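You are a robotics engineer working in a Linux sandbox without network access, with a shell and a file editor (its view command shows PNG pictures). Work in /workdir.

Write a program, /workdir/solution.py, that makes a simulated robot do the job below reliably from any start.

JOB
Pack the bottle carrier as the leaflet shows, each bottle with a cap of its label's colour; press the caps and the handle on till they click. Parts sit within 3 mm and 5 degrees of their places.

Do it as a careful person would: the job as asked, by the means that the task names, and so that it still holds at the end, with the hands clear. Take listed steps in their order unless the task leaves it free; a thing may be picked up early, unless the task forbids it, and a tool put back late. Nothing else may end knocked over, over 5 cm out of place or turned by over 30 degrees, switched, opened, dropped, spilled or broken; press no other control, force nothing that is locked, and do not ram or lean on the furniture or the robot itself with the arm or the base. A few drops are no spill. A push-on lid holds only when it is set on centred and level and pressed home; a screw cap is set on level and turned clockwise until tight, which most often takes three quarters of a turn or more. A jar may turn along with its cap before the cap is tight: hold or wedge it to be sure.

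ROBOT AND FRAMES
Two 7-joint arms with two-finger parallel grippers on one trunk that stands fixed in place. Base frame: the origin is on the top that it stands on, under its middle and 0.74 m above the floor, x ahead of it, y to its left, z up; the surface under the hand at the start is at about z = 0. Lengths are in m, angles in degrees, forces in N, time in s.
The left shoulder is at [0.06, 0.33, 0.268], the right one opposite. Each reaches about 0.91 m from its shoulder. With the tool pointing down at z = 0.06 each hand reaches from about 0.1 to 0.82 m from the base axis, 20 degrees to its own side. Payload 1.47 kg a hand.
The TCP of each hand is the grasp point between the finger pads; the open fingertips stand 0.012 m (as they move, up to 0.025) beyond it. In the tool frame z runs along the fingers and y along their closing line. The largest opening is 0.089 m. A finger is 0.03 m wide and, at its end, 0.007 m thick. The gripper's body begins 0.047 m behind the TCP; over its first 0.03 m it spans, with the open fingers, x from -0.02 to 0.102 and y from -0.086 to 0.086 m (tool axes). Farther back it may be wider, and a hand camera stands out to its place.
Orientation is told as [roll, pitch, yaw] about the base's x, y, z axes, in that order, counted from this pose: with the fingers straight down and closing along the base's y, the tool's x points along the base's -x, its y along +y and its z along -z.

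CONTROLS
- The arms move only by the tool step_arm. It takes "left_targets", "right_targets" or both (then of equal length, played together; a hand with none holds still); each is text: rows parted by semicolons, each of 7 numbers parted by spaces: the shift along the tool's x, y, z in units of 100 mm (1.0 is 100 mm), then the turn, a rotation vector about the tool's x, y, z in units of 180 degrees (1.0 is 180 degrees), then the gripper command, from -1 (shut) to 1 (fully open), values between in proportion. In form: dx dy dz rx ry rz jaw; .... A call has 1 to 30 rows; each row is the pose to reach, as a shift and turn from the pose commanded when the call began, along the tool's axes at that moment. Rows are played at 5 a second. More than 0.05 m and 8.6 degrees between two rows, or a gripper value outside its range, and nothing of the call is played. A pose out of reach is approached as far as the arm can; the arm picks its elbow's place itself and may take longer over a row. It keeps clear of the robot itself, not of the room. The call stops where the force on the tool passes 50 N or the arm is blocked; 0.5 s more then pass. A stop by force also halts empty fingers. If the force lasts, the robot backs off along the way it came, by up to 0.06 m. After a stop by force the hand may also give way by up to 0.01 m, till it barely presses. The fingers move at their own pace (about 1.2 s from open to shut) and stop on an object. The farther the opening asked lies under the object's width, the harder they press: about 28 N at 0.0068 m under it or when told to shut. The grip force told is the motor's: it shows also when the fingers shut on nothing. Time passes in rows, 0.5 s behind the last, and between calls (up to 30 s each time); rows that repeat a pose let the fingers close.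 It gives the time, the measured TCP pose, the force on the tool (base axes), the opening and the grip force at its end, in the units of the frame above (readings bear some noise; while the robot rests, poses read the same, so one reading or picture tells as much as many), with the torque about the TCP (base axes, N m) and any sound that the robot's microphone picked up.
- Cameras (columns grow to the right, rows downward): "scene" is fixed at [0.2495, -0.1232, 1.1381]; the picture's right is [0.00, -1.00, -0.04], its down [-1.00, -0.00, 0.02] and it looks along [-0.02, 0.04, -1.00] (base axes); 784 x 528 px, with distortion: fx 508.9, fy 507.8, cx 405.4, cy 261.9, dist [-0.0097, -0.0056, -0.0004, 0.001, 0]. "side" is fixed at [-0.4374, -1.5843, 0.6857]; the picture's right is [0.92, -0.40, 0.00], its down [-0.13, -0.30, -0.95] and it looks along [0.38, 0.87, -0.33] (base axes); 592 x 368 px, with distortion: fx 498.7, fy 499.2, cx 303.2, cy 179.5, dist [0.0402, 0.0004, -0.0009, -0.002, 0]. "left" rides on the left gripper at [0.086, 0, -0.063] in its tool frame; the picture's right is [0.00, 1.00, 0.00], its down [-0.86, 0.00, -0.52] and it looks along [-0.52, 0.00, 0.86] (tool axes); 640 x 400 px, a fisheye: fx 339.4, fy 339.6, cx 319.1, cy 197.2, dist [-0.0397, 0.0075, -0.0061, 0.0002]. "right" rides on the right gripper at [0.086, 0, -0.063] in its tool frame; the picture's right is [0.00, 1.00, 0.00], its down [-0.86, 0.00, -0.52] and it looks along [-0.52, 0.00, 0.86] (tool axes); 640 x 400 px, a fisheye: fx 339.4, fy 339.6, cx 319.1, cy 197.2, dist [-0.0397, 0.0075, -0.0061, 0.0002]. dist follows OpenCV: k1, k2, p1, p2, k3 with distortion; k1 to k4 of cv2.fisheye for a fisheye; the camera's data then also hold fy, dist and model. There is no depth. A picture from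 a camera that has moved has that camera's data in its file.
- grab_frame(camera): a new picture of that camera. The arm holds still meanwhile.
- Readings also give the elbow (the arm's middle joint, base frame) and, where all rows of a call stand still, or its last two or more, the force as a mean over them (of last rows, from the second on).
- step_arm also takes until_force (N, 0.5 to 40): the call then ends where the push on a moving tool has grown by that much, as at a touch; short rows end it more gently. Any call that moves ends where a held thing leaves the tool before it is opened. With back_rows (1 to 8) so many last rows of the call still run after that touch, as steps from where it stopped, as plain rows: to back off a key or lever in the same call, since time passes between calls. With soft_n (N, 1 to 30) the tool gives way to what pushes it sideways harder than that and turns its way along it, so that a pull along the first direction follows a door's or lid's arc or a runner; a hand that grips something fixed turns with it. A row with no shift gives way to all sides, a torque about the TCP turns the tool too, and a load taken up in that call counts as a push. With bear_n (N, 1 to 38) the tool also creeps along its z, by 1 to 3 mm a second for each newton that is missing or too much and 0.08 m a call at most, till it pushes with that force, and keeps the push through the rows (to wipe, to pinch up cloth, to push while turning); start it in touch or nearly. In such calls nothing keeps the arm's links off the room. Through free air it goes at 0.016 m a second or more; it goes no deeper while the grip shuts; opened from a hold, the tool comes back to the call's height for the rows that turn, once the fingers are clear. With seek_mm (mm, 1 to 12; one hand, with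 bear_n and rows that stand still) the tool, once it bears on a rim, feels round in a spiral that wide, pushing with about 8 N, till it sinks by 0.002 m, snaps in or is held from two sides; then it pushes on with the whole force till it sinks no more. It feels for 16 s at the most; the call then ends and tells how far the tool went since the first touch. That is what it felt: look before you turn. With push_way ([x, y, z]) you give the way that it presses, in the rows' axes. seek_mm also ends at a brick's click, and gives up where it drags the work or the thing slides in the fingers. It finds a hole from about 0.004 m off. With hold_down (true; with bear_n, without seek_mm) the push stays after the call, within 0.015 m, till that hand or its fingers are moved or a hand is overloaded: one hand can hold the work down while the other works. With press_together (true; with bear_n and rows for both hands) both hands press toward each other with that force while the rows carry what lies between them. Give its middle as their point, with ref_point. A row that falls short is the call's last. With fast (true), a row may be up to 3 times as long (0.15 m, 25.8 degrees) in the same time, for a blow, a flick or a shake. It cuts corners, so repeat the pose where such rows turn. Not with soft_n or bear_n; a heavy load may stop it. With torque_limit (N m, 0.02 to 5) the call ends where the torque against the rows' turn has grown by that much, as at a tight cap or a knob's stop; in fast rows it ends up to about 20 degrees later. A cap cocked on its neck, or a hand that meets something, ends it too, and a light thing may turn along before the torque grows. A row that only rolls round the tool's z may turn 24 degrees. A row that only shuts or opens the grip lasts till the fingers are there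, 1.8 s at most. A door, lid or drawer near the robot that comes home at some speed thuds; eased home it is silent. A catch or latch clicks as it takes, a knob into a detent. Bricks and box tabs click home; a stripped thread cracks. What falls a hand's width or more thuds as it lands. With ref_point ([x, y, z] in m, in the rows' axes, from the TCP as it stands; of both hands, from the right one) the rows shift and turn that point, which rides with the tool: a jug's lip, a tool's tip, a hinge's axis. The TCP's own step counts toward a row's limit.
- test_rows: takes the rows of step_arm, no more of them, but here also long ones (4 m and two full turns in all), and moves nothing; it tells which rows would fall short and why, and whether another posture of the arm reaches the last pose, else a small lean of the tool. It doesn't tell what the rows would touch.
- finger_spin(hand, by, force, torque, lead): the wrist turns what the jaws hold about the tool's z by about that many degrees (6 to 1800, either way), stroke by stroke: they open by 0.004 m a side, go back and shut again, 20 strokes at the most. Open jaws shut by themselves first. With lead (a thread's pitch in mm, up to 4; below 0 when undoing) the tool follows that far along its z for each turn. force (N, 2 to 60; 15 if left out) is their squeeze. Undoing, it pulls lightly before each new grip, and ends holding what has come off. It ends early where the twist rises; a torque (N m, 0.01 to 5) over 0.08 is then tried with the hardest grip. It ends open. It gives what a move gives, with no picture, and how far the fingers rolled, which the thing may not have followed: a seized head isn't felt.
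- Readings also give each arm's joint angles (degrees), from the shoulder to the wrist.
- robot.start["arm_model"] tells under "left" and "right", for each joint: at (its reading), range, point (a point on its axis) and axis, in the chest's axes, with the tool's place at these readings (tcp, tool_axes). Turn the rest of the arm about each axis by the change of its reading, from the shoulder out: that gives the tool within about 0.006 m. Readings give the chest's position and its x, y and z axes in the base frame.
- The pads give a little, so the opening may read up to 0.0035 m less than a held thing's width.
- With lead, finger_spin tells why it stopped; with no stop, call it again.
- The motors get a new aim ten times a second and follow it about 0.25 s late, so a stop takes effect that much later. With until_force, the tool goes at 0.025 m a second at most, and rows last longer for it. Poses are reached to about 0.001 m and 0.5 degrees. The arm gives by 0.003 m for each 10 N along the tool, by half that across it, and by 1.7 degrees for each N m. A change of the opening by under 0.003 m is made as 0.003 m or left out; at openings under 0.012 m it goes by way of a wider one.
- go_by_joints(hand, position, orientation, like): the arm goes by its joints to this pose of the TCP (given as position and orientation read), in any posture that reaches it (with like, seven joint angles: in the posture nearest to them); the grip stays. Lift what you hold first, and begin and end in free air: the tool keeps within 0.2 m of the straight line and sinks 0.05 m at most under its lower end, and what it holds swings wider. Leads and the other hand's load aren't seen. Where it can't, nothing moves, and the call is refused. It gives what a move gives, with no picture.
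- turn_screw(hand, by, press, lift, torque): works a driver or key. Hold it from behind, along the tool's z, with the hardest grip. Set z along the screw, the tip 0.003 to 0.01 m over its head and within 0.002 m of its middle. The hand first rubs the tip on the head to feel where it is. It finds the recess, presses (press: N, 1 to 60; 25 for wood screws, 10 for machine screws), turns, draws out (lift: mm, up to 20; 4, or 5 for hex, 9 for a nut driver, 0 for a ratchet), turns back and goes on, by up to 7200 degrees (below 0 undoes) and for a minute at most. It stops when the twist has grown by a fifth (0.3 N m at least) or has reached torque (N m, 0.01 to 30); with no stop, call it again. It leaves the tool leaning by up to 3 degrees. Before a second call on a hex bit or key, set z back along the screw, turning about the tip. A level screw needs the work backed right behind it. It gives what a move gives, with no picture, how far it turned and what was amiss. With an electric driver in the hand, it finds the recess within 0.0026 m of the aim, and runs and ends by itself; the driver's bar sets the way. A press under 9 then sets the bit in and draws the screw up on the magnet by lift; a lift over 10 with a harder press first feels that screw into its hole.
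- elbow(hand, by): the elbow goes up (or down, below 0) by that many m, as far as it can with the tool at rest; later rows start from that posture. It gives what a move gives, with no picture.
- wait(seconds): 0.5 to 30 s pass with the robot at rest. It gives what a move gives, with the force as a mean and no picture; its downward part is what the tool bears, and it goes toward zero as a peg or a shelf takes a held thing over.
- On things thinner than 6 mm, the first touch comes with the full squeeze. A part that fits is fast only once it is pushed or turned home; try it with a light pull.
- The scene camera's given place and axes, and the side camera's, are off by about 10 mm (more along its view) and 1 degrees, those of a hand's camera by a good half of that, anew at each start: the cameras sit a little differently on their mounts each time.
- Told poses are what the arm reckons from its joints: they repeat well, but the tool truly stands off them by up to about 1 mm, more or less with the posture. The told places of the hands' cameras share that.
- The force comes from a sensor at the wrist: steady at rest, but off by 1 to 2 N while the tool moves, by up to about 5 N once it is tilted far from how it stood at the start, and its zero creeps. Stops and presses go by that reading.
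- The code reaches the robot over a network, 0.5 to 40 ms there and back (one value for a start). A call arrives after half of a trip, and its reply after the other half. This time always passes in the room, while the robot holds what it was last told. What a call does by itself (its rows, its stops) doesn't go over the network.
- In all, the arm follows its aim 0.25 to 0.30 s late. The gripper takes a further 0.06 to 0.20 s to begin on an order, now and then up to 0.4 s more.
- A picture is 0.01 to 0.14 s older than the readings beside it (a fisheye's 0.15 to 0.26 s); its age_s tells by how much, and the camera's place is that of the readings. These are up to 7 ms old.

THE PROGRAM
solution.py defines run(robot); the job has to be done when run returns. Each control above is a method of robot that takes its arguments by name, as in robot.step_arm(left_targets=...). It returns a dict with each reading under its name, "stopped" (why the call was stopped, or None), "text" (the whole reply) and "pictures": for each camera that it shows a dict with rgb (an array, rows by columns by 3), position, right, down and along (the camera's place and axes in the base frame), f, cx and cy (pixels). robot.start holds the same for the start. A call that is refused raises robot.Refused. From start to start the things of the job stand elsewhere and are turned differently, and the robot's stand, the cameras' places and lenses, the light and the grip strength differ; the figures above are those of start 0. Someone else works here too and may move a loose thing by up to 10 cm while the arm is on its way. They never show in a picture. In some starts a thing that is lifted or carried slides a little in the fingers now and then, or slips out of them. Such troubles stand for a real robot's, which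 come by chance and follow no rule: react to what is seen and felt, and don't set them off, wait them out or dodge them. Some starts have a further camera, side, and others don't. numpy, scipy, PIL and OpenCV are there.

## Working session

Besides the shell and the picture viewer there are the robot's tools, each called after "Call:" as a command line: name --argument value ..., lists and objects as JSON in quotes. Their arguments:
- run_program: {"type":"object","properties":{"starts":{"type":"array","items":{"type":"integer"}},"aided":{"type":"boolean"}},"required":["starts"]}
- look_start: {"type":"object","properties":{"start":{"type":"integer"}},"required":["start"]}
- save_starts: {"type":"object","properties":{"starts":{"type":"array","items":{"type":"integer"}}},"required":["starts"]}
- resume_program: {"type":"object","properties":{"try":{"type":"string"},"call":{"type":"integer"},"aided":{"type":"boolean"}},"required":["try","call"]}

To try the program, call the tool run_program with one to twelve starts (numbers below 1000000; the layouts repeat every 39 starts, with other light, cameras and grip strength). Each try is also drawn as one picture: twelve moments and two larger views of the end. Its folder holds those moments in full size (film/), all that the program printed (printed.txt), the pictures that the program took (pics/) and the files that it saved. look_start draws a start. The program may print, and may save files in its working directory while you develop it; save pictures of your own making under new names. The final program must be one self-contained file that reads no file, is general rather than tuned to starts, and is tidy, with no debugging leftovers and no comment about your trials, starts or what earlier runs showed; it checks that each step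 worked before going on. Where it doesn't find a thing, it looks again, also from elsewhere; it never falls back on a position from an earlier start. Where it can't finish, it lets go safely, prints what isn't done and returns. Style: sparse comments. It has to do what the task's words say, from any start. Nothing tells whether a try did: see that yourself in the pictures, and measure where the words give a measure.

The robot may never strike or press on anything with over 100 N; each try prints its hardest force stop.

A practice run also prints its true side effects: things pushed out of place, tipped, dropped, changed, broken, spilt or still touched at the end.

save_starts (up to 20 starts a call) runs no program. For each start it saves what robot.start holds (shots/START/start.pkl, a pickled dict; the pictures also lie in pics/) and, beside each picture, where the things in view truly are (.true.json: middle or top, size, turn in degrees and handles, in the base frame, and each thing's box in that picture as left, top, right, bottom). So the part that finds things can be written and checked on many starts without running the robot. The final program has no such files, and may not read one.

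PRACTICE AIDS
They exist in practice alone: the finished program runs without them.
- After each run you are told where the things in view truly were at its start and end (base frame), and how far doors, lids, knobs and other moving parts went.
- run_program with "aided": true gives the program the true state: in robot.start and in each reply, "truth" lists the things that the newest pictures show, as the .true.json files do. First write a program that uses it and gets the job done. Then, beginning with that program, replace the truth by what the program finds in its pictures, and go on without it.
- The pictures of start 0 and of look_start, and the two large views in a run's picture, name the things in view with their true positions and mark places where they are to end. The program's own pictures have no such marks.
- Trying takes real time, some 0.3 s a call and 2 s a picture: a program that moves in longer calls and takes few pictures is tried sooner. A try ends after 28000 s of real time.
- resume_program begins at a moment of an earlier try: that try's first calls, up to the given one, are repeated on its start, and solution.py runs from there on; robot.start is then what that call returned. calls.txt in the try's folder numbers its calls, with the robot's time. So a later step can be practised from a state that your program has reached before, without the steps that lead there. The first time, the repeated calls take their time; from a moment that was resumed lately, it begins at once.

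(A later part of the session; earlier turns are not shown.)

```bash
cd /workdir && cat src/f_reach.py
```

```text
# ---------------------------------------------------------------- room for the arms

FLIP = turn(EX, 180)
SHOULDER = {"left": np.array([0.06, 0.33, 0.268]), "right": np.array([0.06, -0.33, 0.268])}
OVER = 0.2  # what is carried passes this high
APART = 0.17  # between the middles of the two arms
PITCHES = (0, -10, 10, -20, 20, -30, 30, 40)
OPEN = 0.015  # how much wider than a part the fingers stand
Grip = collections.namedtuple("Grip", "along low width")  # low: how far down a part the fingertips go
GRIP = {"long": Grip([0.039], 0.038, 0.005), "short": Grip([0.025], 0.04, 0.005), "bottle": Grip([0], 0.1045, 0.019),
        "cap": Grip([0], 0.008, 0.024), "handle": Grip([0.028, 0.06, -0.06], 0.003, 0.024)}
Hold = collections.namedtuple("Hold", "cost G width")  # G: the tool's pose in the frame of the part


def fixtures(hand):
    """The robot's mast and the feet of its arms, as that hand meets them."""
    found = [Thing("mast", parts=[Rod(0.053, (0, 0.08), None), Box((-0.12, 0.072), both(0.031), (0.08, 0.1), None)]),
             Thing("pole", T=shift(z=0.1) @ turn(EY, -22), parts=[Rod(0.02, (0, 0.6), None)])]
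    for side, p in SHOULDER.items():
        foot = [Rod(0.065, (0, 0.015), None), Rod(0.05, (0, 0.17), None), Box((-0.1, 0), both(0.03), (0, 0.05), None),
                Rod(0.055 if side == hand else 0.11, (0.17, 0.33), None)]
        found.append(Thing("foot", T=shift(*p[:2]), parts=foot))
    return found


@functools.lru_cache
def hand_shape(gap):
    """The room that a hand takes, with its way back along the tool."""
    end, half = tip(gap) + 0.0024, gap / 2
    spans = [(both(0.015), (s * half, s * (half + wide)), end - back)
             for s in (-1, 1) for wide, back in ((0.007, 0), (0.0135, 0.012))]
    spans += [(both(0.012), both(half + 0.025), end - 0.036), (both(0.008), both(half + 0.05), end - 0.046),
              (both(0.025), both(0.05), -0.044), (both(0.038), both(0.05), -0.075),
              ((-0.057, 0), both(0.017), -0.078), ((0.069, 0.108), both(0.018), -0.046),
              ((0, 0.1), both(0.018), -0.07), (both(0.045), both(0.05), -0.14)]
    return [Box(x, y, (z, -0.3), None) for x, y, z in spans]


def holds_for(kind, tipped):
    """The ways to hold a part as it rests; a fallen one so that the hand can tip it back."""
    if not tipped:
        grip = GRIP[kind]
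        for (rank, along), pitch in itertools.product(enumerate(grip.along), PITCHES):
            a = np.radians(pitch)
            up = grip.low + 0.008 * np.cos(a) + (0.008 if kind == "bottle" else 0.015) * abs(np.sin(a))
            G = shift(along, 0, up) @ FLIP @ turn(EY, pitch) @ shift(z=0.008 - tip(grip.width))
            yield Hold(abs(pitch) / 20 + 1.5 * rank, G, grip.width)
        return
    rest = rests_of(kind)[tipped]
    foot = apply(rest.T, Thing(kind).cloud)[:, 0].min()
    for lean, side in itertools.product((30, 45, 60, 15, 0), (1, -1)):
        a = np.radians(lean)
        ends = shift(foot + rest.low_next + 0.015 * np.cos(a), 0, rest.low + 0.015 * np.sin(a))
        tool = ends @ turn(EZ, 90 - 90 * side) @ FLIP @ turn(EY, -side * lean) @ shift(z=-tip(rest.width))
        upright = 90 - lean if side > 0 else lean - 90
        yield Hold(lean / 60 + 3 * (not -35 < upright < 65), inv(rest.T) @ tool, rest.width)


def copies(kind, T):
    """The poses in which a thing at T looks the same and has the same side up."""
    poses = [T @ turn(EZ, a) for a in range(0, 360, 15 if kind in ("bottle", "cap") else 180)]
    return [F for F in poses if F[2, :3] @ T[2, :3] > 0.99]


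def bearing(hand, T):
    """A tool pose as radius, azimuth and height about the shoulder, the wrist's turn and the tool's pitch."""
    d = T[:2, 3] - SHOULDER[hand][:2]
    azimuth, yaw = np.degrees([np.arctan2(d[1], d[0]), np.arctan2(T[0, 1], -T[1, 1])])
    pitch = np.degrees(np.arctan2(T[2, 0], -T[2, 2]))
    return np.array([np.hypot(*d), azimuth, T[2, 3], (yaw - azimuth + 180) % 360 - 180, pitch])


def at_bearing(hand, r, azimuth, z, wrist=0.0, pitch=0.0):
    return shift(*SHOULDER[hand][:2]) @ turn(EZ, azimuth) @ planar(r, 0, wrist, z) @ FLIP @ turn(EY, pitch)


def limbs(hand, T):
    """About where the wrist and the raised elbow are, from the shoulder."""
    behind = T[:3, 3] - 0.247 * T[:3, 2] - SHOULDER[hand]
    out = unit(behind * (1, 1, 0))
    wrist = behind - 0.076 * unit(out - T[:3, 2] * (out @ T[:3, 2]))
    d = np.linalg.norm(wrist)
    rise = np.arctan2(wrist[2], wrist @ out) + np.arccos(np.clip((d * d - 0.0346) / (0.5954 * d), -1, 1))
    return wrist, 0.298 * (np.cos(rise) * out + np.sin(rise) * EZ)


def bones(hand, T):
    """Points along an arm: five down to the wrist, then five on the hand."""
    wrist, elbow = limbs(hand, T)
    arm = SHOULDER[hand] + [elbow / 2, elbow, (2 * elbow + wrist) / 3, (elbow + 2 * wrist) / 3, wrist]
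    return np.r_[arm, apply(T, [(0, 0, -0.24), (0, 0, -0.15), (0, 0, -0.06), (0, 0, 0.03), (0.1, 0, -0.06)])]


def spacing(A, B):
    return np.linalg.norm(A[:, None] - B, axis=-1).min()


def strain(hand, T):
    """How awkward a pose is for an arm: from 0, and infinite out of reach."""
    r, azimuth, _, wrist, _ = bearing(hand, T)
    span = np.linalg.norm(limbs(hand, T)[0])
    if not 0.108 < span < 0.643 or abs(wrist) > 165 or abs(azimuth) > 135 or r < 0.095:
        return np.inf
    return (0.5 * (wrist / 120) ** 2 + 4 * ramp(abs(wrist), 125, 165) + 1.5 * ramp(span, 0.18, 0.108)
            + 1.5 * ramp(span, 0.59, 0.643) + ramp(abs(azimuth), 90, 135))


def cheapest(options, extra):
    """Yields (cost, option) from the cheapest on; extra gives a further cost that is slow to work out."""
    heap = [(cost, i, False, option) for i, (cost, option) in enumerate(options) if np.isfinite(cost)]
    heapq.heapify(heap)
    while heap:
        cost, i, whole, option = heapq.heappop(heap)
        if whole:
            yield cost, option
        elif np.isfinite(cost := cost + extra(option)):
            heapq.heappush(heap, (cost, i, True, option))


class Room:
    """What one arm has to keep clear of."""

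    def __init__(self, hand, things, wall):
        self.hand, self.wall = hand, wall
        self.goods = np.concatenate([np.zeros((1, 3))] + [apply(t.T, t.cloud) for t in things])
        self.cloud = np.concatenate([self.goods] + [apply(t.T, t.cloud) for t in fixtures(hand)])

    def free(self, poses, gap, load=None):
        """The least clearance of the hand and its load over these poses."""
        lo, hi = np.min(poses, 0)[:3, 3], np.max(poses, 0)[:3, 3]
        cloud = self.cloud[((self.cloud > lo - (0.22, 0.22, 0.16)) & (self.cloud < hi + (0.22, 0.22, 0.4))).all(1)]
        least = 0.03
        for T in poses:
            corners = apply(T, [(0.108, 0, -0.046), (0.015, 0, 0.025), (-0.015, 0, 0.025)])
            least = min(least, clearance(hand_shape(round(gap, 3)), T, cloud), corners[:, 2].min() + 0.004)
            if load:
                least = min(least, clearance(load.parts, T @ load.T, cloud))
            if abs(T[2, 0]) > 0.7:
                forearm = bones(self.hand, T)[2:6]
                least = min(least, spacing(forearm, self.goods) - 0.07, forearm[:, 2].min() - 0.06)
        return least

    def off_wall(self, T):
        points = bones(self.hand, T)
        sideways = unit(np.cross(EZ, points[4] - SHOULDER[self.hand])) @ self.wall[:3, 1]
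        thickness = 0.055 + abs(sideways) * np.r_[0.05, 0.085, 0.11, 0.11, 0.07, np.zeros(5)]
        return (-apply(inv(self.wall), points)[:, 1] - thickness).min()

    def strain(self, T):
        """Adds the nearness of the wall and of the other arm's shoulder."""
        off_wall = self.off_wall(T)
        off_shoulder = spacing(bones(self.hand, T)[:, :2], SHOULDER[self.hand][:2] * (1, -1))
        if off_wall < -0.035 or off_shoulder < 0.16:
            return np.inf
        return strain(self.hand, T) + 4 * ramp(off_wall, 0.04, -0.035) + 4 * ramp(off_shoulder, 0.26, 0.18)

    def visits(self, ways, gap, costs=itertools.repeat(0)):
        """Yields (cost, way) for the straight ways (pose above, pose at the work) that the hand can go."""
        def risk(way):
            straight = np.allclose(unit(way[1][:3, 3] - way[0][:3, 3]), way[1][:3, 2], atol=0.02)
            room = self.free([blend(*way, s) for s in ((1,) if straight else (1, 0.85, 0.7, 0.5, 0.25, 0))], gap)
            return np.inf if room < 0.001 else 4 * ramp(room, 0.006, 0.001) + ramp(room, 0.02, 0.006)

        return cheapest([(cost + max(map(self.strain, way)), way) for way, cost in zip(ways, costs)], risk)


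def way_down(T, lift):
    return shift(z=lift) @ T, T


def way_to_take(thing, G):
    """Along the tool to a standing part, straight down to a fallen one; from where it is lifted clear."""
    T, lift = thing.T @ G, OVER - apply(thing.T, thing.cloud)[:, 2].min()
    return way_down(T, lift) if thing.tipped else (T @ shift(z=lift / T[2, 2]), T)
```

```bash
cd /workdir && cat src/g_arm.py src/h_world.py
```

```text
# ---------------------------------------------------------------- moving an arm

DETOURS = ((0.7, 0.25), (0.7, 0.3), (0.5, 0.25), (0.6, 0.33), (0.4, 0.25), (0.45, 0.4), (0.3, 0.25), (0.3, 0.42),
           (0.3, 0.54), (0.2, 0.6))  # greatest radius and least height of a swing round the shoulder


class Trouble(Exception):
    """A step did not go as planned."""


class Arm:
    def __init__(self, robot, hand):
        self.robot, self.hand, self.reply = robot, hand, robot.start
        self.aim, self.opening = self.pose, self.gap
        self.mount = Guess(np.eye(4), (0.004, 0.004, 0.009, 0.5, 0.5, 0.5))
        self.load = self.sighting = self.way = self.other = None
        self.parked = False
        self.snaps = self.failures = 0
        self.wrist_sense = np.sign(robot.start["arm_model"][hand]["axis"][6][2])

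    @property
    def pose(self):
        return read_pose(self.reply, self.hand)

    @property
    def gap(self):
        return self.reply[self.hand + "_finger_gap"]

    @property
    def wrench(self):
        return np.r_[self.reply[self.hand + "_wrist_force"], self.reply[self.hand + "_wrist_torque"]]

    @property
    def bearing(self):
        """Where the tool is aimed, with the wrist's turn counted on the side that its joint is on."""
        b = bearing(self.hand, self.aim)
        joint = self.wrist_sense * self.reply[self.hand + "_joint angles"][6]
        b[3] += 360 * np.round((joint - b[3]) / 360)
        return b

    def call(self, control, **arguments):
        try:
            return getattr(self.robot, control)(**arguments)
        except self.robot.Refused as refusal:
            raise Trouble(f"{control} was refused: {refusal}")

    def rows(self, path):
        jaw = np.clip(self.opening / 0.0444 - 1, -1, 1)
        moves = [to_vec(inv(self.aim) @ T) for T in path]
        for last, v in zip(moves, moves[1:]):
            if np.linalg.norm(v[3:] - last[3:]) > np.pi:  # past half a turn, keep turning the same way
                v[3:] -= 2 * np.pi * unit(v[3:])
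        text = "; ".join(" ".join(f"{x:.5f}" for x in (*v[:3] * 10, *v[3:] / np.pi, jaw)) for v in moves)
        return {self.hand + "_targets": text}

    def play(self, path, **options):
        """Runs along the poses; tells whether a touch ended it."""
        self.parked = False
        for first in range(0, len(path), 30):
            part = path[first:first + 30]
            self.reply = self.call("step_arm", **self.rows(part), **options)
            self.snaps += any(sound in str(self.reply.get("heard")) for sound in ("snap", "click"))
            stopped = self.reply["stopped"]
            if stopped and "row's line" in stopped:
                ends = [self.aim] + part
                line = [blend(A, B, s) for A, B in zip(ends, ends[1:]) for s in np.linspace(0, 1, 81)]
                self.aim = min(line, key=lambda T, p=self.pose[:3, 3]: np.linalg.norm(T[:3, 3] - p))
                return True
            if stopped:
                self.aim = self.pose
                raise Trouble(f"the {self.hand} arm stopped: {stopped}")
            self.aim = part[-1]
        return False

    def line(self, T, step=0.04, **options):
        far, turned = apart(self.aim, T)
        n = int(max(1, np.ceil(far / step), np.ceil(turned / 7.5)))
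        return self.play([blend(self.aim, T, (i + 1) / n) for i in range(n)], **options)

    def arrive(self):
        """In free air the hand has to be where it is aimed."""
        wanted = self.aim
        for _ in range(2):
            far, turned = apart(self.pose, wanted)
            if far < 0.003 and turned < 1.5:
                return
            self.aim = self.pose
            self.line(wanted)
        if apart(self.pose, wanted)[0] > 0.003 or apart(self.pose, wanted)[1] > 1.5:
            self.aim = self.pose
            raise Trouble(f"the {self.hand} hand fell short")

    def move(self, T):
        self.line(T)
        self.arrive()

    def feel(self, T, force, step=0.04):
        """Turns to T where it is, then goes there gently; tells whether it touched on the way."""
        turned = pose(self.aim[:3, 3], T[:3, :3])
        if apart(self.aim, turned)[1] > 0.3:
            self.line(turned)
        self.aim = turned
        return self.line(T, step, until_force=force)

    def lower(self, T):
        if self.feel(T, 6):
            raise Trouble(f"the {self.hand} hand met something on its way down")
        self.arrive()

    def grip(self, opening):
        self.opening = opening
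        self.play([self.aim])

    def look(self):
        self.reply = self.call("wait", seconds=0.5)  # a picture is older than its readings
        picture = self.call("grab_frame", camera=self.hand)["pictures"][self.hand]
        self.shot = Shot(picture, self.mount, self.hand, self.pose, self.gap)
        return self.shot

    def preview(self, T):
        """The camera as it would stand with the tool at T."""
        shot = copy.copy(self.shot)
        shot.base, shot.gap, shot.error = T, self.gap, Guess(np.eye(4), (0,) * 6)
        return shot

    def holds(self, width):
        return abs(self.gap - width + 0.001) < 0.003

    def off_other(self, path):
        """How far the arm stays from the other one."""
        return spacing(np.concatenate([bones(self.hand, T) for T in path]), bones(self.other.hand, self.other.aim))

    def can_play(self, path):
        if self.off_other(path[-2:]) < APART:
            return False
        keep = np.unique(np.linspace(len(path) - 1, 0, min(len(path), 30)).round().astype(int))
        return "fall short" not in self.call("test_rows", **self.rows([path[i] for i in keep]))["text"]

    def route(self, T, room):
        """Poses that lead round the shoulder to T, clear of everything; None if there is no such way."""
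        a, b = self.bearing, bearing(self.hand, T)
        plans = [[a, b]] if min(a[0], b[0]) > 0.26 or np.abs(a - b)[[1, 3]].max() < 15 else []
        pairs = sorted(itertools.product(DETOURS, repeat=2), key=lambda pair: pair[0] != pair[1])
        for pair, lean in itertools.product(pairs, (1, 0)):
            via = [(min(max(p[0], 0.28), far), p[1], max(min(a[2], b[2]), high), p[3], lean * p[4])
                   for p, (far, high) in zip((a, b), pair)]
            plans.append([a, *np.array(via), b])
        ends = room.free([self.aim, T], self.gap, self.load)
        margin, gap = min(0.015, ends - 0.2 * abs(ends)), min(APART, 0.95 * self.off_other([self.aim]))
        off_wall = min(0.04, room.off_wall(self.aim), room.off_wall(T)) - 0.01
        for knots in plans:
            path = []
            for p, q in zip(knots, knots[1:]):
                d = np.abs(q - p)
                length = np.linalg.norm([d[0], np.radians(d[1]) * max(p[0], q[0]), d[2]])
                n = int(np.ceil(max(length / 0.04, np.hypot((q - p)[[1, 3]].sum(), d[4]) / 7.5, d[3] / 12)))
                path += [at_bearing(self.hand, *(p + (q - p) * (i + 1) / n)) for i in range(n)]
            path = path[:-1] + [T]
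            spans = [np.linalg.norm(limbs(self.hand, P)[0]) for P in path]
            if max(spans) > max(0.643, spans[0]) or self.off_other(path) < gap or min(map(room.off_wall, path)) < off_wall:
                continue
            if room.free(path, self.gap, self.load) >= margin:
                return path
        return None

    def travel(self, path, room):
        """Follows a route. The elbow drifts sideways in a swing, so it is raised again, more often near the wall."""
        swing = 15 if min(map(room.off_wall, path)) < 0.12 else 50
        start = self.bearing[1]
        for _, leg in itertools.groupby(path, lambda T: abs(bearing(self.hand, T)[1] - start) // swing):
            self.play(list(leg))
            if np.linalg.norm(self.reply[self.hand + "_elbow"] - bones(self.hand, self.aim)[1]) > 0.04 + 0.001 * swing:
                self.reply = self.call("elbow", hand=self.hand, by=0.3)
        self.arrive()

    def back_out(self):
        """Leaves the work by the way it came."""
        if self.way:
            (top, low), self.way = self.way, None
            rise = top[2, 3] - self.aim[2, 3]
            if rise > 0.002:
                self.move(shift(*(top - low)[:3, 3] * rise / (top - low)[2, 3]) @ self.aim)


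# ---------------------------------------------------------------- what is where

class World:
    def __init__(self):
        self.things = []
        self.packed = []
        self.slots = list(RACK)
        self.wall = shift(y=9)
        self.upset = False  # whether anything has fallen
        self.due = {("carrier", None): 1, ("rack", None): 1, ("long", None): 1, ("short", None): 2,
                    **{(kind, colour): 2 for kind in ("bottle", "cap") for colour in COLOURS}, ("handle", None): 1}

    def all(self, kind, colour=None):
        return [t for t in self.things if (t.kind, t.colour) == (kind, colour)]

    def one(self, kind):
        if not self.all(kind):
            raise Trouble(f"the {kind} is not to be seen")
        return self.all(kind)[0]

    def model(self, kind, colour):
        thing = Thing(kind, colour, parts=rack_shape(self.slots) if kind == "rack" else None)
        thing.packed = self.packed if kind == "carrier" else []
        return thing

    def dividers(self):
        return [Thing(kind, T=rack.T @ shift(0, y, FLOOR)) for rack in self.all("rack") for kind, y in self.slots]

    def supply(self, kind, colour=None):
        return self.all(kind, colour) + [t for t in self.dividers() if t.kind == kind]

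    def around(self, shot, load=None, but=None):
        """Everything that may hide a thing in this picture."""
        hand = [fingers_in(shot)] + ([load] if load else []) if shot.hand else []
        return hand + [part for t in self.things if t is not but for part in [t] + t.contents]

    def beside(self, thing):
        """Every single part but that one."""
        things = [part for t in self.things if t.kind != "rack" for part in [t] + t.contents] + self.dividers()
        things += [Thing("rack", T=rack.T, parts=rack_shape()) for rack in self.all("rack")]
        return [t for t in things if not thing or t.kind != thing.kind or apart(t.T, thing.T)[0] > 0.015]

    def room(self, hand, but=None):
        return Room(hand, self.beside(but), self.wall)

    def source_of(self, part):
        """The known thing that a part is, or the rack that it stands in."""
        if part.kind in HALF and abs(part.T[2, 3] - FLOOR) < 0.002:
            return next(iter(self.all("rack")), None)
        return min(self.all(part.kind, part.colour), key=lambda t: apart(t.T, part.T)[0], default=None)

    def lift(self, part):
        source = self.source_of(part)
        self.due[part.kind, part.colour] -= 1
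        if source.kind == "rack":
            self.set_slot(min(self.slots, key=lambda slot: abs(slot[1] - (inv(source.T) @ part.T)[1, 3])), False)
        else:
            self.forget(source)

    def leave(self, part, T=None):
        """Notes that a part is out of the hand again: set down at T, or fallen."""
        self.due[part.kind, part.colour] += 1
        self.upset = True
        if T is not None:
            self.things.append(Thing(part.kind, part.colour, T))

    def follow(self, shot, thing, load=None):
        """Brings a known thing's place up to date; tells whether it is there."""
        others, trial = self.around(shot, load, thing), thing.at(thing.T)
        twins = [t for t in others if t.kind == thing.kind]
        found = [trial] if settle(shot, trial, others) > 0.2 and not overlaps(trial, twins) else []
        doubtful = thing.tipped or trial.merit < (0.6 if self.upset else 0.35) and thing.colour
        if doubtful or not found:
            trial.merit += 0.05
            middle, near = apply(thing.T, thing.cloud).mean(0)[:2], np.ptp(thing.cloud, axis=0).max() / 2 + 0.045
            found += find(shot, thing, others, lambda P: np.linalg.norm(P[:, :2] - middle, axis=1) < near, 1, self.upset, 0.22)
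        if found:
            self.put(thing, max(found, key=lambda t: t.merit).T)
        return bool(found)

    @staticmethod
    def put(thing, T):
        if thing.kind == "carrier":
            T = min(copies("carrier", T), key=lambda C: apart(C, thing.T)[1])
        thing.place.T = T

    def see(self, shot, load=None):
        """Follows the things in plain view, forgets those that are gone, and looks for those that are missing."""
        eye, confirmed = shot.camera[:3, 3], []
        if self.upset and shot.hand:
            self.see_slots(shot, load)
        for thing in list(self.things):
            seen, bare, _ = sight_of(shot, thing, self.around(shot, load, thing))
            if thing.kind == "leaflet" or not shot.hand or seen < 0.35 or np.linalg.norm(thing.T[:3, 3] - eye) > 0.6:
                continue
            if self.follow(shot, thing, load):
                confirmed.append(thing)
            elif bare > 0.65 and seen > 0.6:
                self.forget(thing)
        table = table_in(shot)
        self.see_leaflet(shot, table, load)
        reach = 0.62 if shot.hand else 9
        for (kind, colour), due in self.due.items():
            missing = due - len(self.all(kind, colour)) - sum(slot[0] == kind for slot in self.slots)
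            if missing > 0:
                found = find(shot, self.model(kind, colour), self.around(shot, load),
                             lambda P: table(P) & (np.linalg.norm(P - eye, axis=1) < reach), missing, self.upset)
                confirmed += [self.add(thing) for thing in found]
        return confirmed

    def see_slots(self, shot, load):
        """Tells from their overhanging ends which dividers stand in the rack."""
        for rack, slot in itertools.product(self.all("rack"), RACK):
            ends = [(s * x, slot[1], 0.062) for s in (-1, 1) for x in np.linspace(0.02, HALF[slot[0]] - 0.004, 12)]
            X = apply(rack.seen_from(shot), ends)
            rest = Thing("rack", T=rack.T, parts=rack_shape([other for other in RACK if other != slot]))
            X = X[shot.inside(shot.pixel(X)) & ~in_the_way(shot, self.around(shot, load, rack) + [rest], 9 * X)]
            if len(X) > 7 and np.linalg.norm(X[0]) < 0.45:
                self.set_slot(slot, sample(shot.looks["wood"], shot.pixel(X)).mean() > 0.3)

    def set_slot(self, slot, filled):
        if filled != (slot in self.slots):
            self.slots = [other for other in self.slots if other != slot] + [slot] * bool(filled)
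            self.things = [self.model("rack", None).at(t.T) if t.kind == "rack" else t for t in self.things]

    def see_leaflet(self, shot, table, load):
        """Keeps the best sighting of the leaflet, which also tells where the wall behind it is."""
        known = next(iter(self.all("leaflet")), None)
        if known and known.merit > 0.38:
            return
        for leaflet in find(shot, Thing("leaflet"), self.around(shot, load, known), table):
            wall = leaflet.T @ inv(LEAN) @ shift(y=0.22)
            ahead = -apply(inv(wall), list(SHOULDER.values()))[:, 1].max()
            leaflet.merit = leaflet.merit if shot.hand else min(leaflet.merit, 0.37)
            if ahead > 0.05 and (not known or leaflet.merit > known.merit):
                self.things = [t for t in self.things if t is not known] + [leaflet]
                self.wall = wall @ shift(y=max(0, 0.16 - ahead))

    def add(self, thing):
        if thing.kind == "carrier" and self.packed:
            T, thing = thing.T, self.last_carrier
            self.put(thing, T)
        self.things.append(thing)
        return thing

    def forget(self, thing):
        if thing in self.things:
            self.things.remove(thing)
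        if thing.kind == "carrier":
            self.last_carrier = thing
```

```bash
cd /workdir && cat src/i_survey.py src/j_hands.py
```

```text
# ---------------------------------------------------------------- looking round

IDLE = ((0.4, 0.36, 0), (0.3, 0.57, 0), (0.2, 0.6, -25))  # radius, height and pitch of an idle hand


def seat_camera(shot):
    """Finds how a hand's camera sits from the outline of the fingers."""
    tried = []
    for offset in [side + z * EZ for z in (0, 0.014, -0.012) for side in [0 * EZ, *0.007 * circle(6)]]:
        shot.mount.T = shift(*offset)
        tried.append((fit([(shot, fingers_in(shot), [])], [shot.mount], (20, 10, 5, 2.5))[0][0], shot.mount.T))
        if tried[-1][0] > 0.75:
            break
    shot.mount.T = max(tried, key=lambda t: t[0])[1]


def viewpoints(point, height):
    """Tool poses from whose camera, at that height, the point is in plain view; each with its pitch."""
    for yaw, pitch in itertools.product(range(0, 360, 20), (0, 20, 35)):
        R = (turn(EZ, yaw) @ FLIP @ turn(EY, pitch))[:3, :3]
        ray = R @ (-0.34, 0, 0.94)
        yield pose(point + ray * (height - point[2]) / ray[2] - R @ LENS[:3, 3], R), pitch


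def colour_order(shot, leaflet, others):
    """The colours of the leaflet's view from above, left to right; None unless they are plain to see."""
    sheet = leaflet.at(leaflet.T)
    if settle(shot, sheet, others) < 0.2:
        return None
    spots = np.array([[(x, y, 0) + 0.005 * d for y in (0.026, 0.07) for d in circle(4)] for x in (0.077, 0.107, 0.137)])
    uv = shot.project(apply(sheet.T, spots))
    votes = np.array([(sample(shot.looks[colour], uv) * shot.inside(uv)).mean(1) for colour in COLOURS])
    order = tuple(COLOURS[i] for i in votes.argmax(0))
    return order if len(set(order)) == 3 and votes.max(0).min() > 0.7 else None


class Survey:
    """The two arms and what they know of the table."""

    def __init__(self, robot):
        self.robot, self.world = robot, World()
        self.arms = {hand: Arm(robot, hand) for hand in HANDS}
        self.arms["left"].other, self.arms["right"].other = self.arms["right"], self.arms["left"]
        self.order = None
        self.checked = []

    def look(self, arm):
        shot = arm.look()
        self.checked += self.world.see(shot, arm.load)
        for leaflet in self.world.all("leaflet"):
            self.order = self.order or colour_order(shot, leaflet, [fingers_in(shot)])
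        return shot

    def look_from_above(self):
        picture = self.arms["left"].call("grab_frame", camera="scene")["pictures"]["scene"]
        self.overview = Shot(picture, Guess(np.eye(4), (0,) * 6))
        self.world.see(self.overview)

    def park(self, arm, work=()):
        """Takes an arm aside, well away from these poses of the other one."""
        busy = np.concatenate([bones(arm.other.hand, T) for T in (arm.other.aim, *work)])
        if arm.parked and spacing(bones(arm.hand, arm.aim), busy) > 0.3:
            return
        arm.back_out()
        room, side, spots = self.world.room(arm.hand), np.sign(SHOULDER[arm.hand][1]), []
        for (r, z, pitch), azimuth in itertools.product(IDLE, range(-90, 120, 20)):
            T = at_bearing(arm.hand, r, side * azimuth, z, 0, arm.bearing[4] if arm.load else pitch)
            space, off_wall = spacing(bones(arm.hand, T), busy), room.off_wall(T)
            if space > APART + 0.02 and off_wall > 0:
                spots.append((abs(azimuth - 70) / 200 + 4 * z + 3 * (ramp(space, 0.35, 0.1) + ramp(off_wall, 0.08, -0.04)), T))
        for _, T in cheapest(spots, lambda T: 0 if room.free([T], arm.gap, arm.load) > 0.02 else np.inf):
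            if apart(T, arm.aim)[0] < 0.01:
                break
            if (path := arm.route(T, room)) and arm.can_play(path):
                arm.travel(path, room)
                break
        else:
            return
        arm.parked = True

    def plan(self, arm, room, T, beyond=()):
        """A route to T from which the arm can go on to the poses beyond, with the other one out of the way; or None."""
        self.park(arm.other, [T, *beyond])
        path = arm.route(T, room)
        return path if path and arm.can_play(path + [*beyond]) else None

    def view(self, point, height, hands=HANDS, wrist=None):
        """Takes a hand's camera to where it sees the point; gives the picture, or None."""
        rooms = {hand: self.world.room(hand) for hand in hands}
        options = [(rooms[hand].strain(T) + pitch / 25 + 0.5 * self.arms[hand].parked
                    + (0 if wrist is None else abs(bearing(hand, T)[3] - wrist) / 15), (self.arms[hand], T))
                   for hand in hands for T, pitch in viewpoints(point, height)]
        clear = cheapest(options, lambda o: 0 if rooms[o[0].hand].free([o[1]], o[0].gap, o[0].load) > 0.02 else np.inf)
        for _, (arm, T) in itertools.islice(clear, 4):
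            if path := self.plan(arm, rooms[arm.hand], T):
                arm.travel(path, rooms[arm.hand])
                return self.look(arm)
        return None

    def calibrate(self, arm):
        """Refines how the camera sits, from pictures of the carrier and the fingers taken from several sides."""
        shots = []
        for wrist, height, opening in 2 * ((-100, 0.36, 0.0888), (-30, 0.29, 0.0888), (40, 0.36, 0.03), (110, 0.29, 0.06)):
            carrier, arm.opening = self.need("carrier")[0], opening
            before, self.checked = carrier.T, [t for t in self.checked if t is not carrier]
            shot = self.view(apply(carrier.T, (0, 0, 0.05)), height, [arm.hand], wrist)
            if apart(carrier.T, before)[0] > 0.015:
                shots = []
            if shot and carrier in self.checked:
                shots.append(shot)
            if len(shots) == 4:
                break
        if len(shots) > 1:
            views = [(shot, carrier, self.world.around(shot, but=carrier)) for shot in shots]
            views += [(shot, fingers_in(shot), []) for shot in shots]
            free = [arm.mount, resting(carrier, up=0.0007)]
            fit(views, free, (12, 7, 4))
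            fit(views, free + [shot.error for shot in shots], (3, 2.5))
            carrier.place.T = planar(*carrier.T[:2, 3], yaw_of(carrier.T))

    def search(self, kind, colour, count):
        """Looks all over the table till so many things of a kind are known."""
        def short():
            return len(self.world.supply(kind, colour)) < count

        if short():
            for arm in self.arms.values():
                self.park(arm)
            self.look_from_above()
        for r, azimuth, hand in itertools.product((0.3, 0.62), (-45, 10, 65, -100), HANDS):
            if short():
                self.view(at_bearing(hand, r, azimuth * np.sign(SHOULDER[hand][1]), 0)[:3, 3], 0.42, [hand])

    def need(self, kind, colour=None):
        self.search(kind, colour, 1)
        if not self.world.supply(kind, colour):
            raise Trouble(f"no {Thing(kind, colour)} was found")
        return self.world.supply(kind, colour)

    def prepare(self):
        for arm in self.arms.values():
            seat_camera(arm.look())
            self.look(arm)
        self.look_from_above()
        for arm in self.arms.values():
            self.park(arm)
        self.look_from_above()
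        self.need("leaflet")
        for arm in self.arms.values():
            self.calibrate(arm)
            for thing in list(self.world.things):
                nearest = min(HANDS, key=lambda hand: bearing(hand, thing.T)[0])
                if nearest == arm.hand and thing not in self.checked and thing.kind != "leaflet":
                    self.view(thing.T[:3, 3], 0.42)
        leaflet = self.world.one("leaflet")
        if not self.order:
            self.view(apply(leaflet.T, (0.1, 0.05, 0)), 0.4)
        carrier = self.need("carrier")[0]
        carrier.place.T = max(copies("carrier", carrier.T), key=lambda T: T[:3, 0] @ leaflet.T[:3, 0])


# ---------------------------------------------------------------- picking parts up and setting them down

CAP_SEAT, HANDLE_SEAT = 0.1024, 0.1677
LET_GO = {"long": 0.036, "short": 0.005}  # how far above its seat a divider is released


def measure(shot, thing, others, side, degrees):
    """The place of a thing in a close picture, which has to show it about where it is expected."""
    trial = thing.at(thing.T)
    share, length = fit([(shot, trial, others)], [resting(trial, side, degrees, 0.0006, 0.05)], (10, 5, 2.5))[0]
    if share < 0.3 or length < 15:
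        raise Trouble(f"the {thing} is not where it was")
    return trial.T


def pads_on(load):
    """Where the fingers press on their load, in its frame."""
    return shift(*apply(inv(load.T), (0, 0, tip(load.width) - 0.01)))


class Hands(Survey):
    def ways_to_seat(self, room, kind, seat, G):
        low = shift(z=LET_GO.get(kind, 0)) @ seat
        ways = [way_down(F @ G, OVER - low[2, 3]) for F in copies(kind, low)]
        return room.visits(ways, GRIP[kind].width + 0.008 * (kind not in HALF))

    def choose_hold(self, things, step, direct):
        """Yields an arm, a part, a hold and the way to it; if direct, such that the part can go to its seat."""
        kind, seat, ways = step.kind, self.world.one("carrier").T @ step.T, {}
        room, holds = functools.cache(self.world.room), {t: list(holds_for(kind, t.tipped)) for t in things}

        @functools.cache
        def putting(hand, i):
            G = list(holds_for(kind, 0))[i].G
            return next(self.ways_to_seat(room(hand), kind, seat, G), (np.inf,))[0]

        def taking(option):
            hand, thing, i = option
            onward, hold = putting(hand, i) if direct else 0, holds[thing][i]
            if not np.isfinite(onward):
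                return np.inf
            found = room(hand, thing).visits([way_to_take(thing.at(F), hold.G) for F in copies(kind, thing.T)], hold.width + OPEN)
            cost, first = next(found, (np.inf, None))
            ways[option] = itertools.chain([first], (way for _, way in itertools.islice(found, 1)))
            return cost + onward

        options = [(hold.cost + 0.3 * arm.parked + arm.failures, (arm.hand, thing, i)) for arm in self.arms.values()
                   for thing in things if not (direct and thing.tipped) for i, hold in enumerate(holds[thing])]
        for _, (hand, thing, i) in cheapest(options, taking):
            for way in ways[hand, thing, i]:
                yield self.arms[hand], thing, holds[thing][i], way, direct

    def go_over(self, step):
        """Brings a hand over a part for this step; gives the arm, the part, the hold and whether it is direct."""
        world = self.world
        for _ in range(5):
            self.need("carrier")
            things = self.need(step.kind, step.colour)
            choices = (itertools.islice(self.choose_hold(things, step, direct), 12) for direct in (True, False))
            for arm, thing, hold, way, direct in itertools.chain.from_iterable(choices):
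                room, arm.opening = world.room(arm.hand), hold.width + OPEN
                if path := self.plan(arm, room, way[0], way[1:]):
                    break
            else:
                raise Trouble(f"no hand can take the {step}")
            arm.travel(path, room)
            before, loose, self.checked = thing.at(way[1] @ inv(hold.G)), list(world.things), []
            self.look(arm)
            source = thing if thing in loose else world.source_of(thing)
            if source not in self.checked:
                world.forget(source)
                continue
            poses = [F for t in world.supply(step.kind, step.colour) for F in copies(step.kind, t.T)]
            near = [F for F in poses if apart(F, before.T)[0] < 0.02 and apart(F, before.T)[1] < 20]
            if near:
                thing = thing.at(min(near, key=lambda F: apart(F, before.T)[1]))
                way = way_to_take(thing, hold.G)
                if next(world.room(arm.hand, thing).visits([way], arm.opening), None):
                    arm.way = way
                    return arm, thing, hold, direct
        raise Trouble(f"the {step} was not found where it was looked for")

    def take(self, step):
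        """Lifts a part for this step; gives the arm and whether it can go straight on to the seat."""
        world, kind = self.world, step.kind
        arm, thing, hold, direct = self.go_over(step)
        back = unit(arm.way[0][:3, 3] - arm.way[1][:3, 3])
        arm.move(arm.way[0])
        arm.lower(shift(*0.04 * back) @ arm.way[1])
        shot, others = arm.look(), world.beside(thing)
        round_ = kind in ("bottle", "cap") and thing.tipped != 1
        T = measure(shot, thing, others + [fingers_in(shot)], 0.003, 0 if round_ else 2)
        if kind in HALF and not thing.tipped:
            T = by_end(thing.at(T), sight_end(shot, thing.at(T), others + [fingers_in(shot)]))
        arm.move(shift(*0.025 * back) @ T @ hold.G)
        if thing.tipped and kind != "bottle" and arm.feel(shift(z=-0.001) @ T @ hold.G, 3, 0.005):
            arm.line(shift(z=0.0005) @ arm.pose)
        else:
            arm.lower(T @ hold.G)
        arm.grip(0)
        if not arm.holds(hold.width):
            arm.grip(hold.width + OPEN)
            raise Trouble(f"the fingers did not close on the {step}")
        held = from_vec(to_vec(inv(arm.pose) @ T @ hold.G) * (1, 0, 1, 0, 1, 0)) @ inv(hold.G)
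        arm.load, arm.sighting = Thing(kind, step.colour, held, hand=arm.hand), None
        arm.load.width, arm.load.was = hold.width, thing.tipped
        world.lift(thing)
        arm.back_out()
        self.check_grip(arm)
        return arm, direct

    @staticmethod
    def check_grip(arm):
        if not arm.holds(arm.load.width):
            raise Trouble(f"the {arm.load} left the fingers")

    def let_go(self, arm, wider=0.008):
        arm.grip(arm.load.width + wider)
        arm.load = None
        arm.back_out()

    def free_spots(self, room, size):
        """Yields (cost, spot) for places on the table with room for a part of that size."""
        spots = np.array(list(itertools.product(np.arange(0.15, 0.7, 0.035), np.arange(-0.7, 0.71, 0.035), [0])))
        on_top = table_in(self.overview)
        spots = spots[np.all([on_top(spots + d) for d in 0.12 * circle(8)], 0)]
        cloud = room.cloud[::5] * (1, 1, 0)
        space = np.array([spacing(cloud, spot) for spot in spots]) - size / 2
        costs = 4 * ramp(space, 0.1, 0.02) + 2 * np.linalg.norm(spots - (0.45, 0, 0), axis=1)
        return [(costs[i], spots[i]) for i in np.argsort(costs) if space[i] > 0.02][:40]

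    def set_down(self, arm):
        """Sets the load on a free spot; one that had fallen a quarter turn nearer to standing, if the hand can."""
        world, load, room = self.world, arm.load, self.world.room(arm.hand)
        for tipped in sorted({max(load.was - 1, 0), load.was}):
            rest = rests_of(load.kind)[tipped].T
            spots = self.free_spots(room, np.ptp(apply(rest, load.cloud), axis=0)[:2].max())
            ways = [way_down(planar(x, y, yaw) @ rest @ inv(load.T), OVER) for _, (x, y, _) in spots for yaw in range(0, 360, 30)]
            visits = room.visits(ways, load.width + OPEN, [cost for cost, _ in spots for _ in range(12)])
            for _, way in itertools.islice(visits, 10):
                if path := self.plan(arm, room, way[0], way[1:]):
                    arm.travel(path, room)
                    self.check_grip(arm)
                    arm.way = way
                    arm.feel(shift(z=0.012) @ way[1], 3) or arm.feel(shift(z=-0.004) @ way[1], 3, 0.002)
                    self.check_grip(arm)
                    world.leave(load, way[1] @ load.T)
                    return self.let_go(arm, OPEN)
        raise Trouble(f"there is no place to set the {load} down")

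    def fetch(self, step):
        """Gives the arm that holds this step's part, ready for its seat; stands it up or moves it first if need be."""
        for _ in range(7):
            arm, direct = self.take(step)
            if direct:
                return arm
            self.set_down(arm)
        raise Trouble(f"the {step} could not be taken in a way that suits its seat")
```

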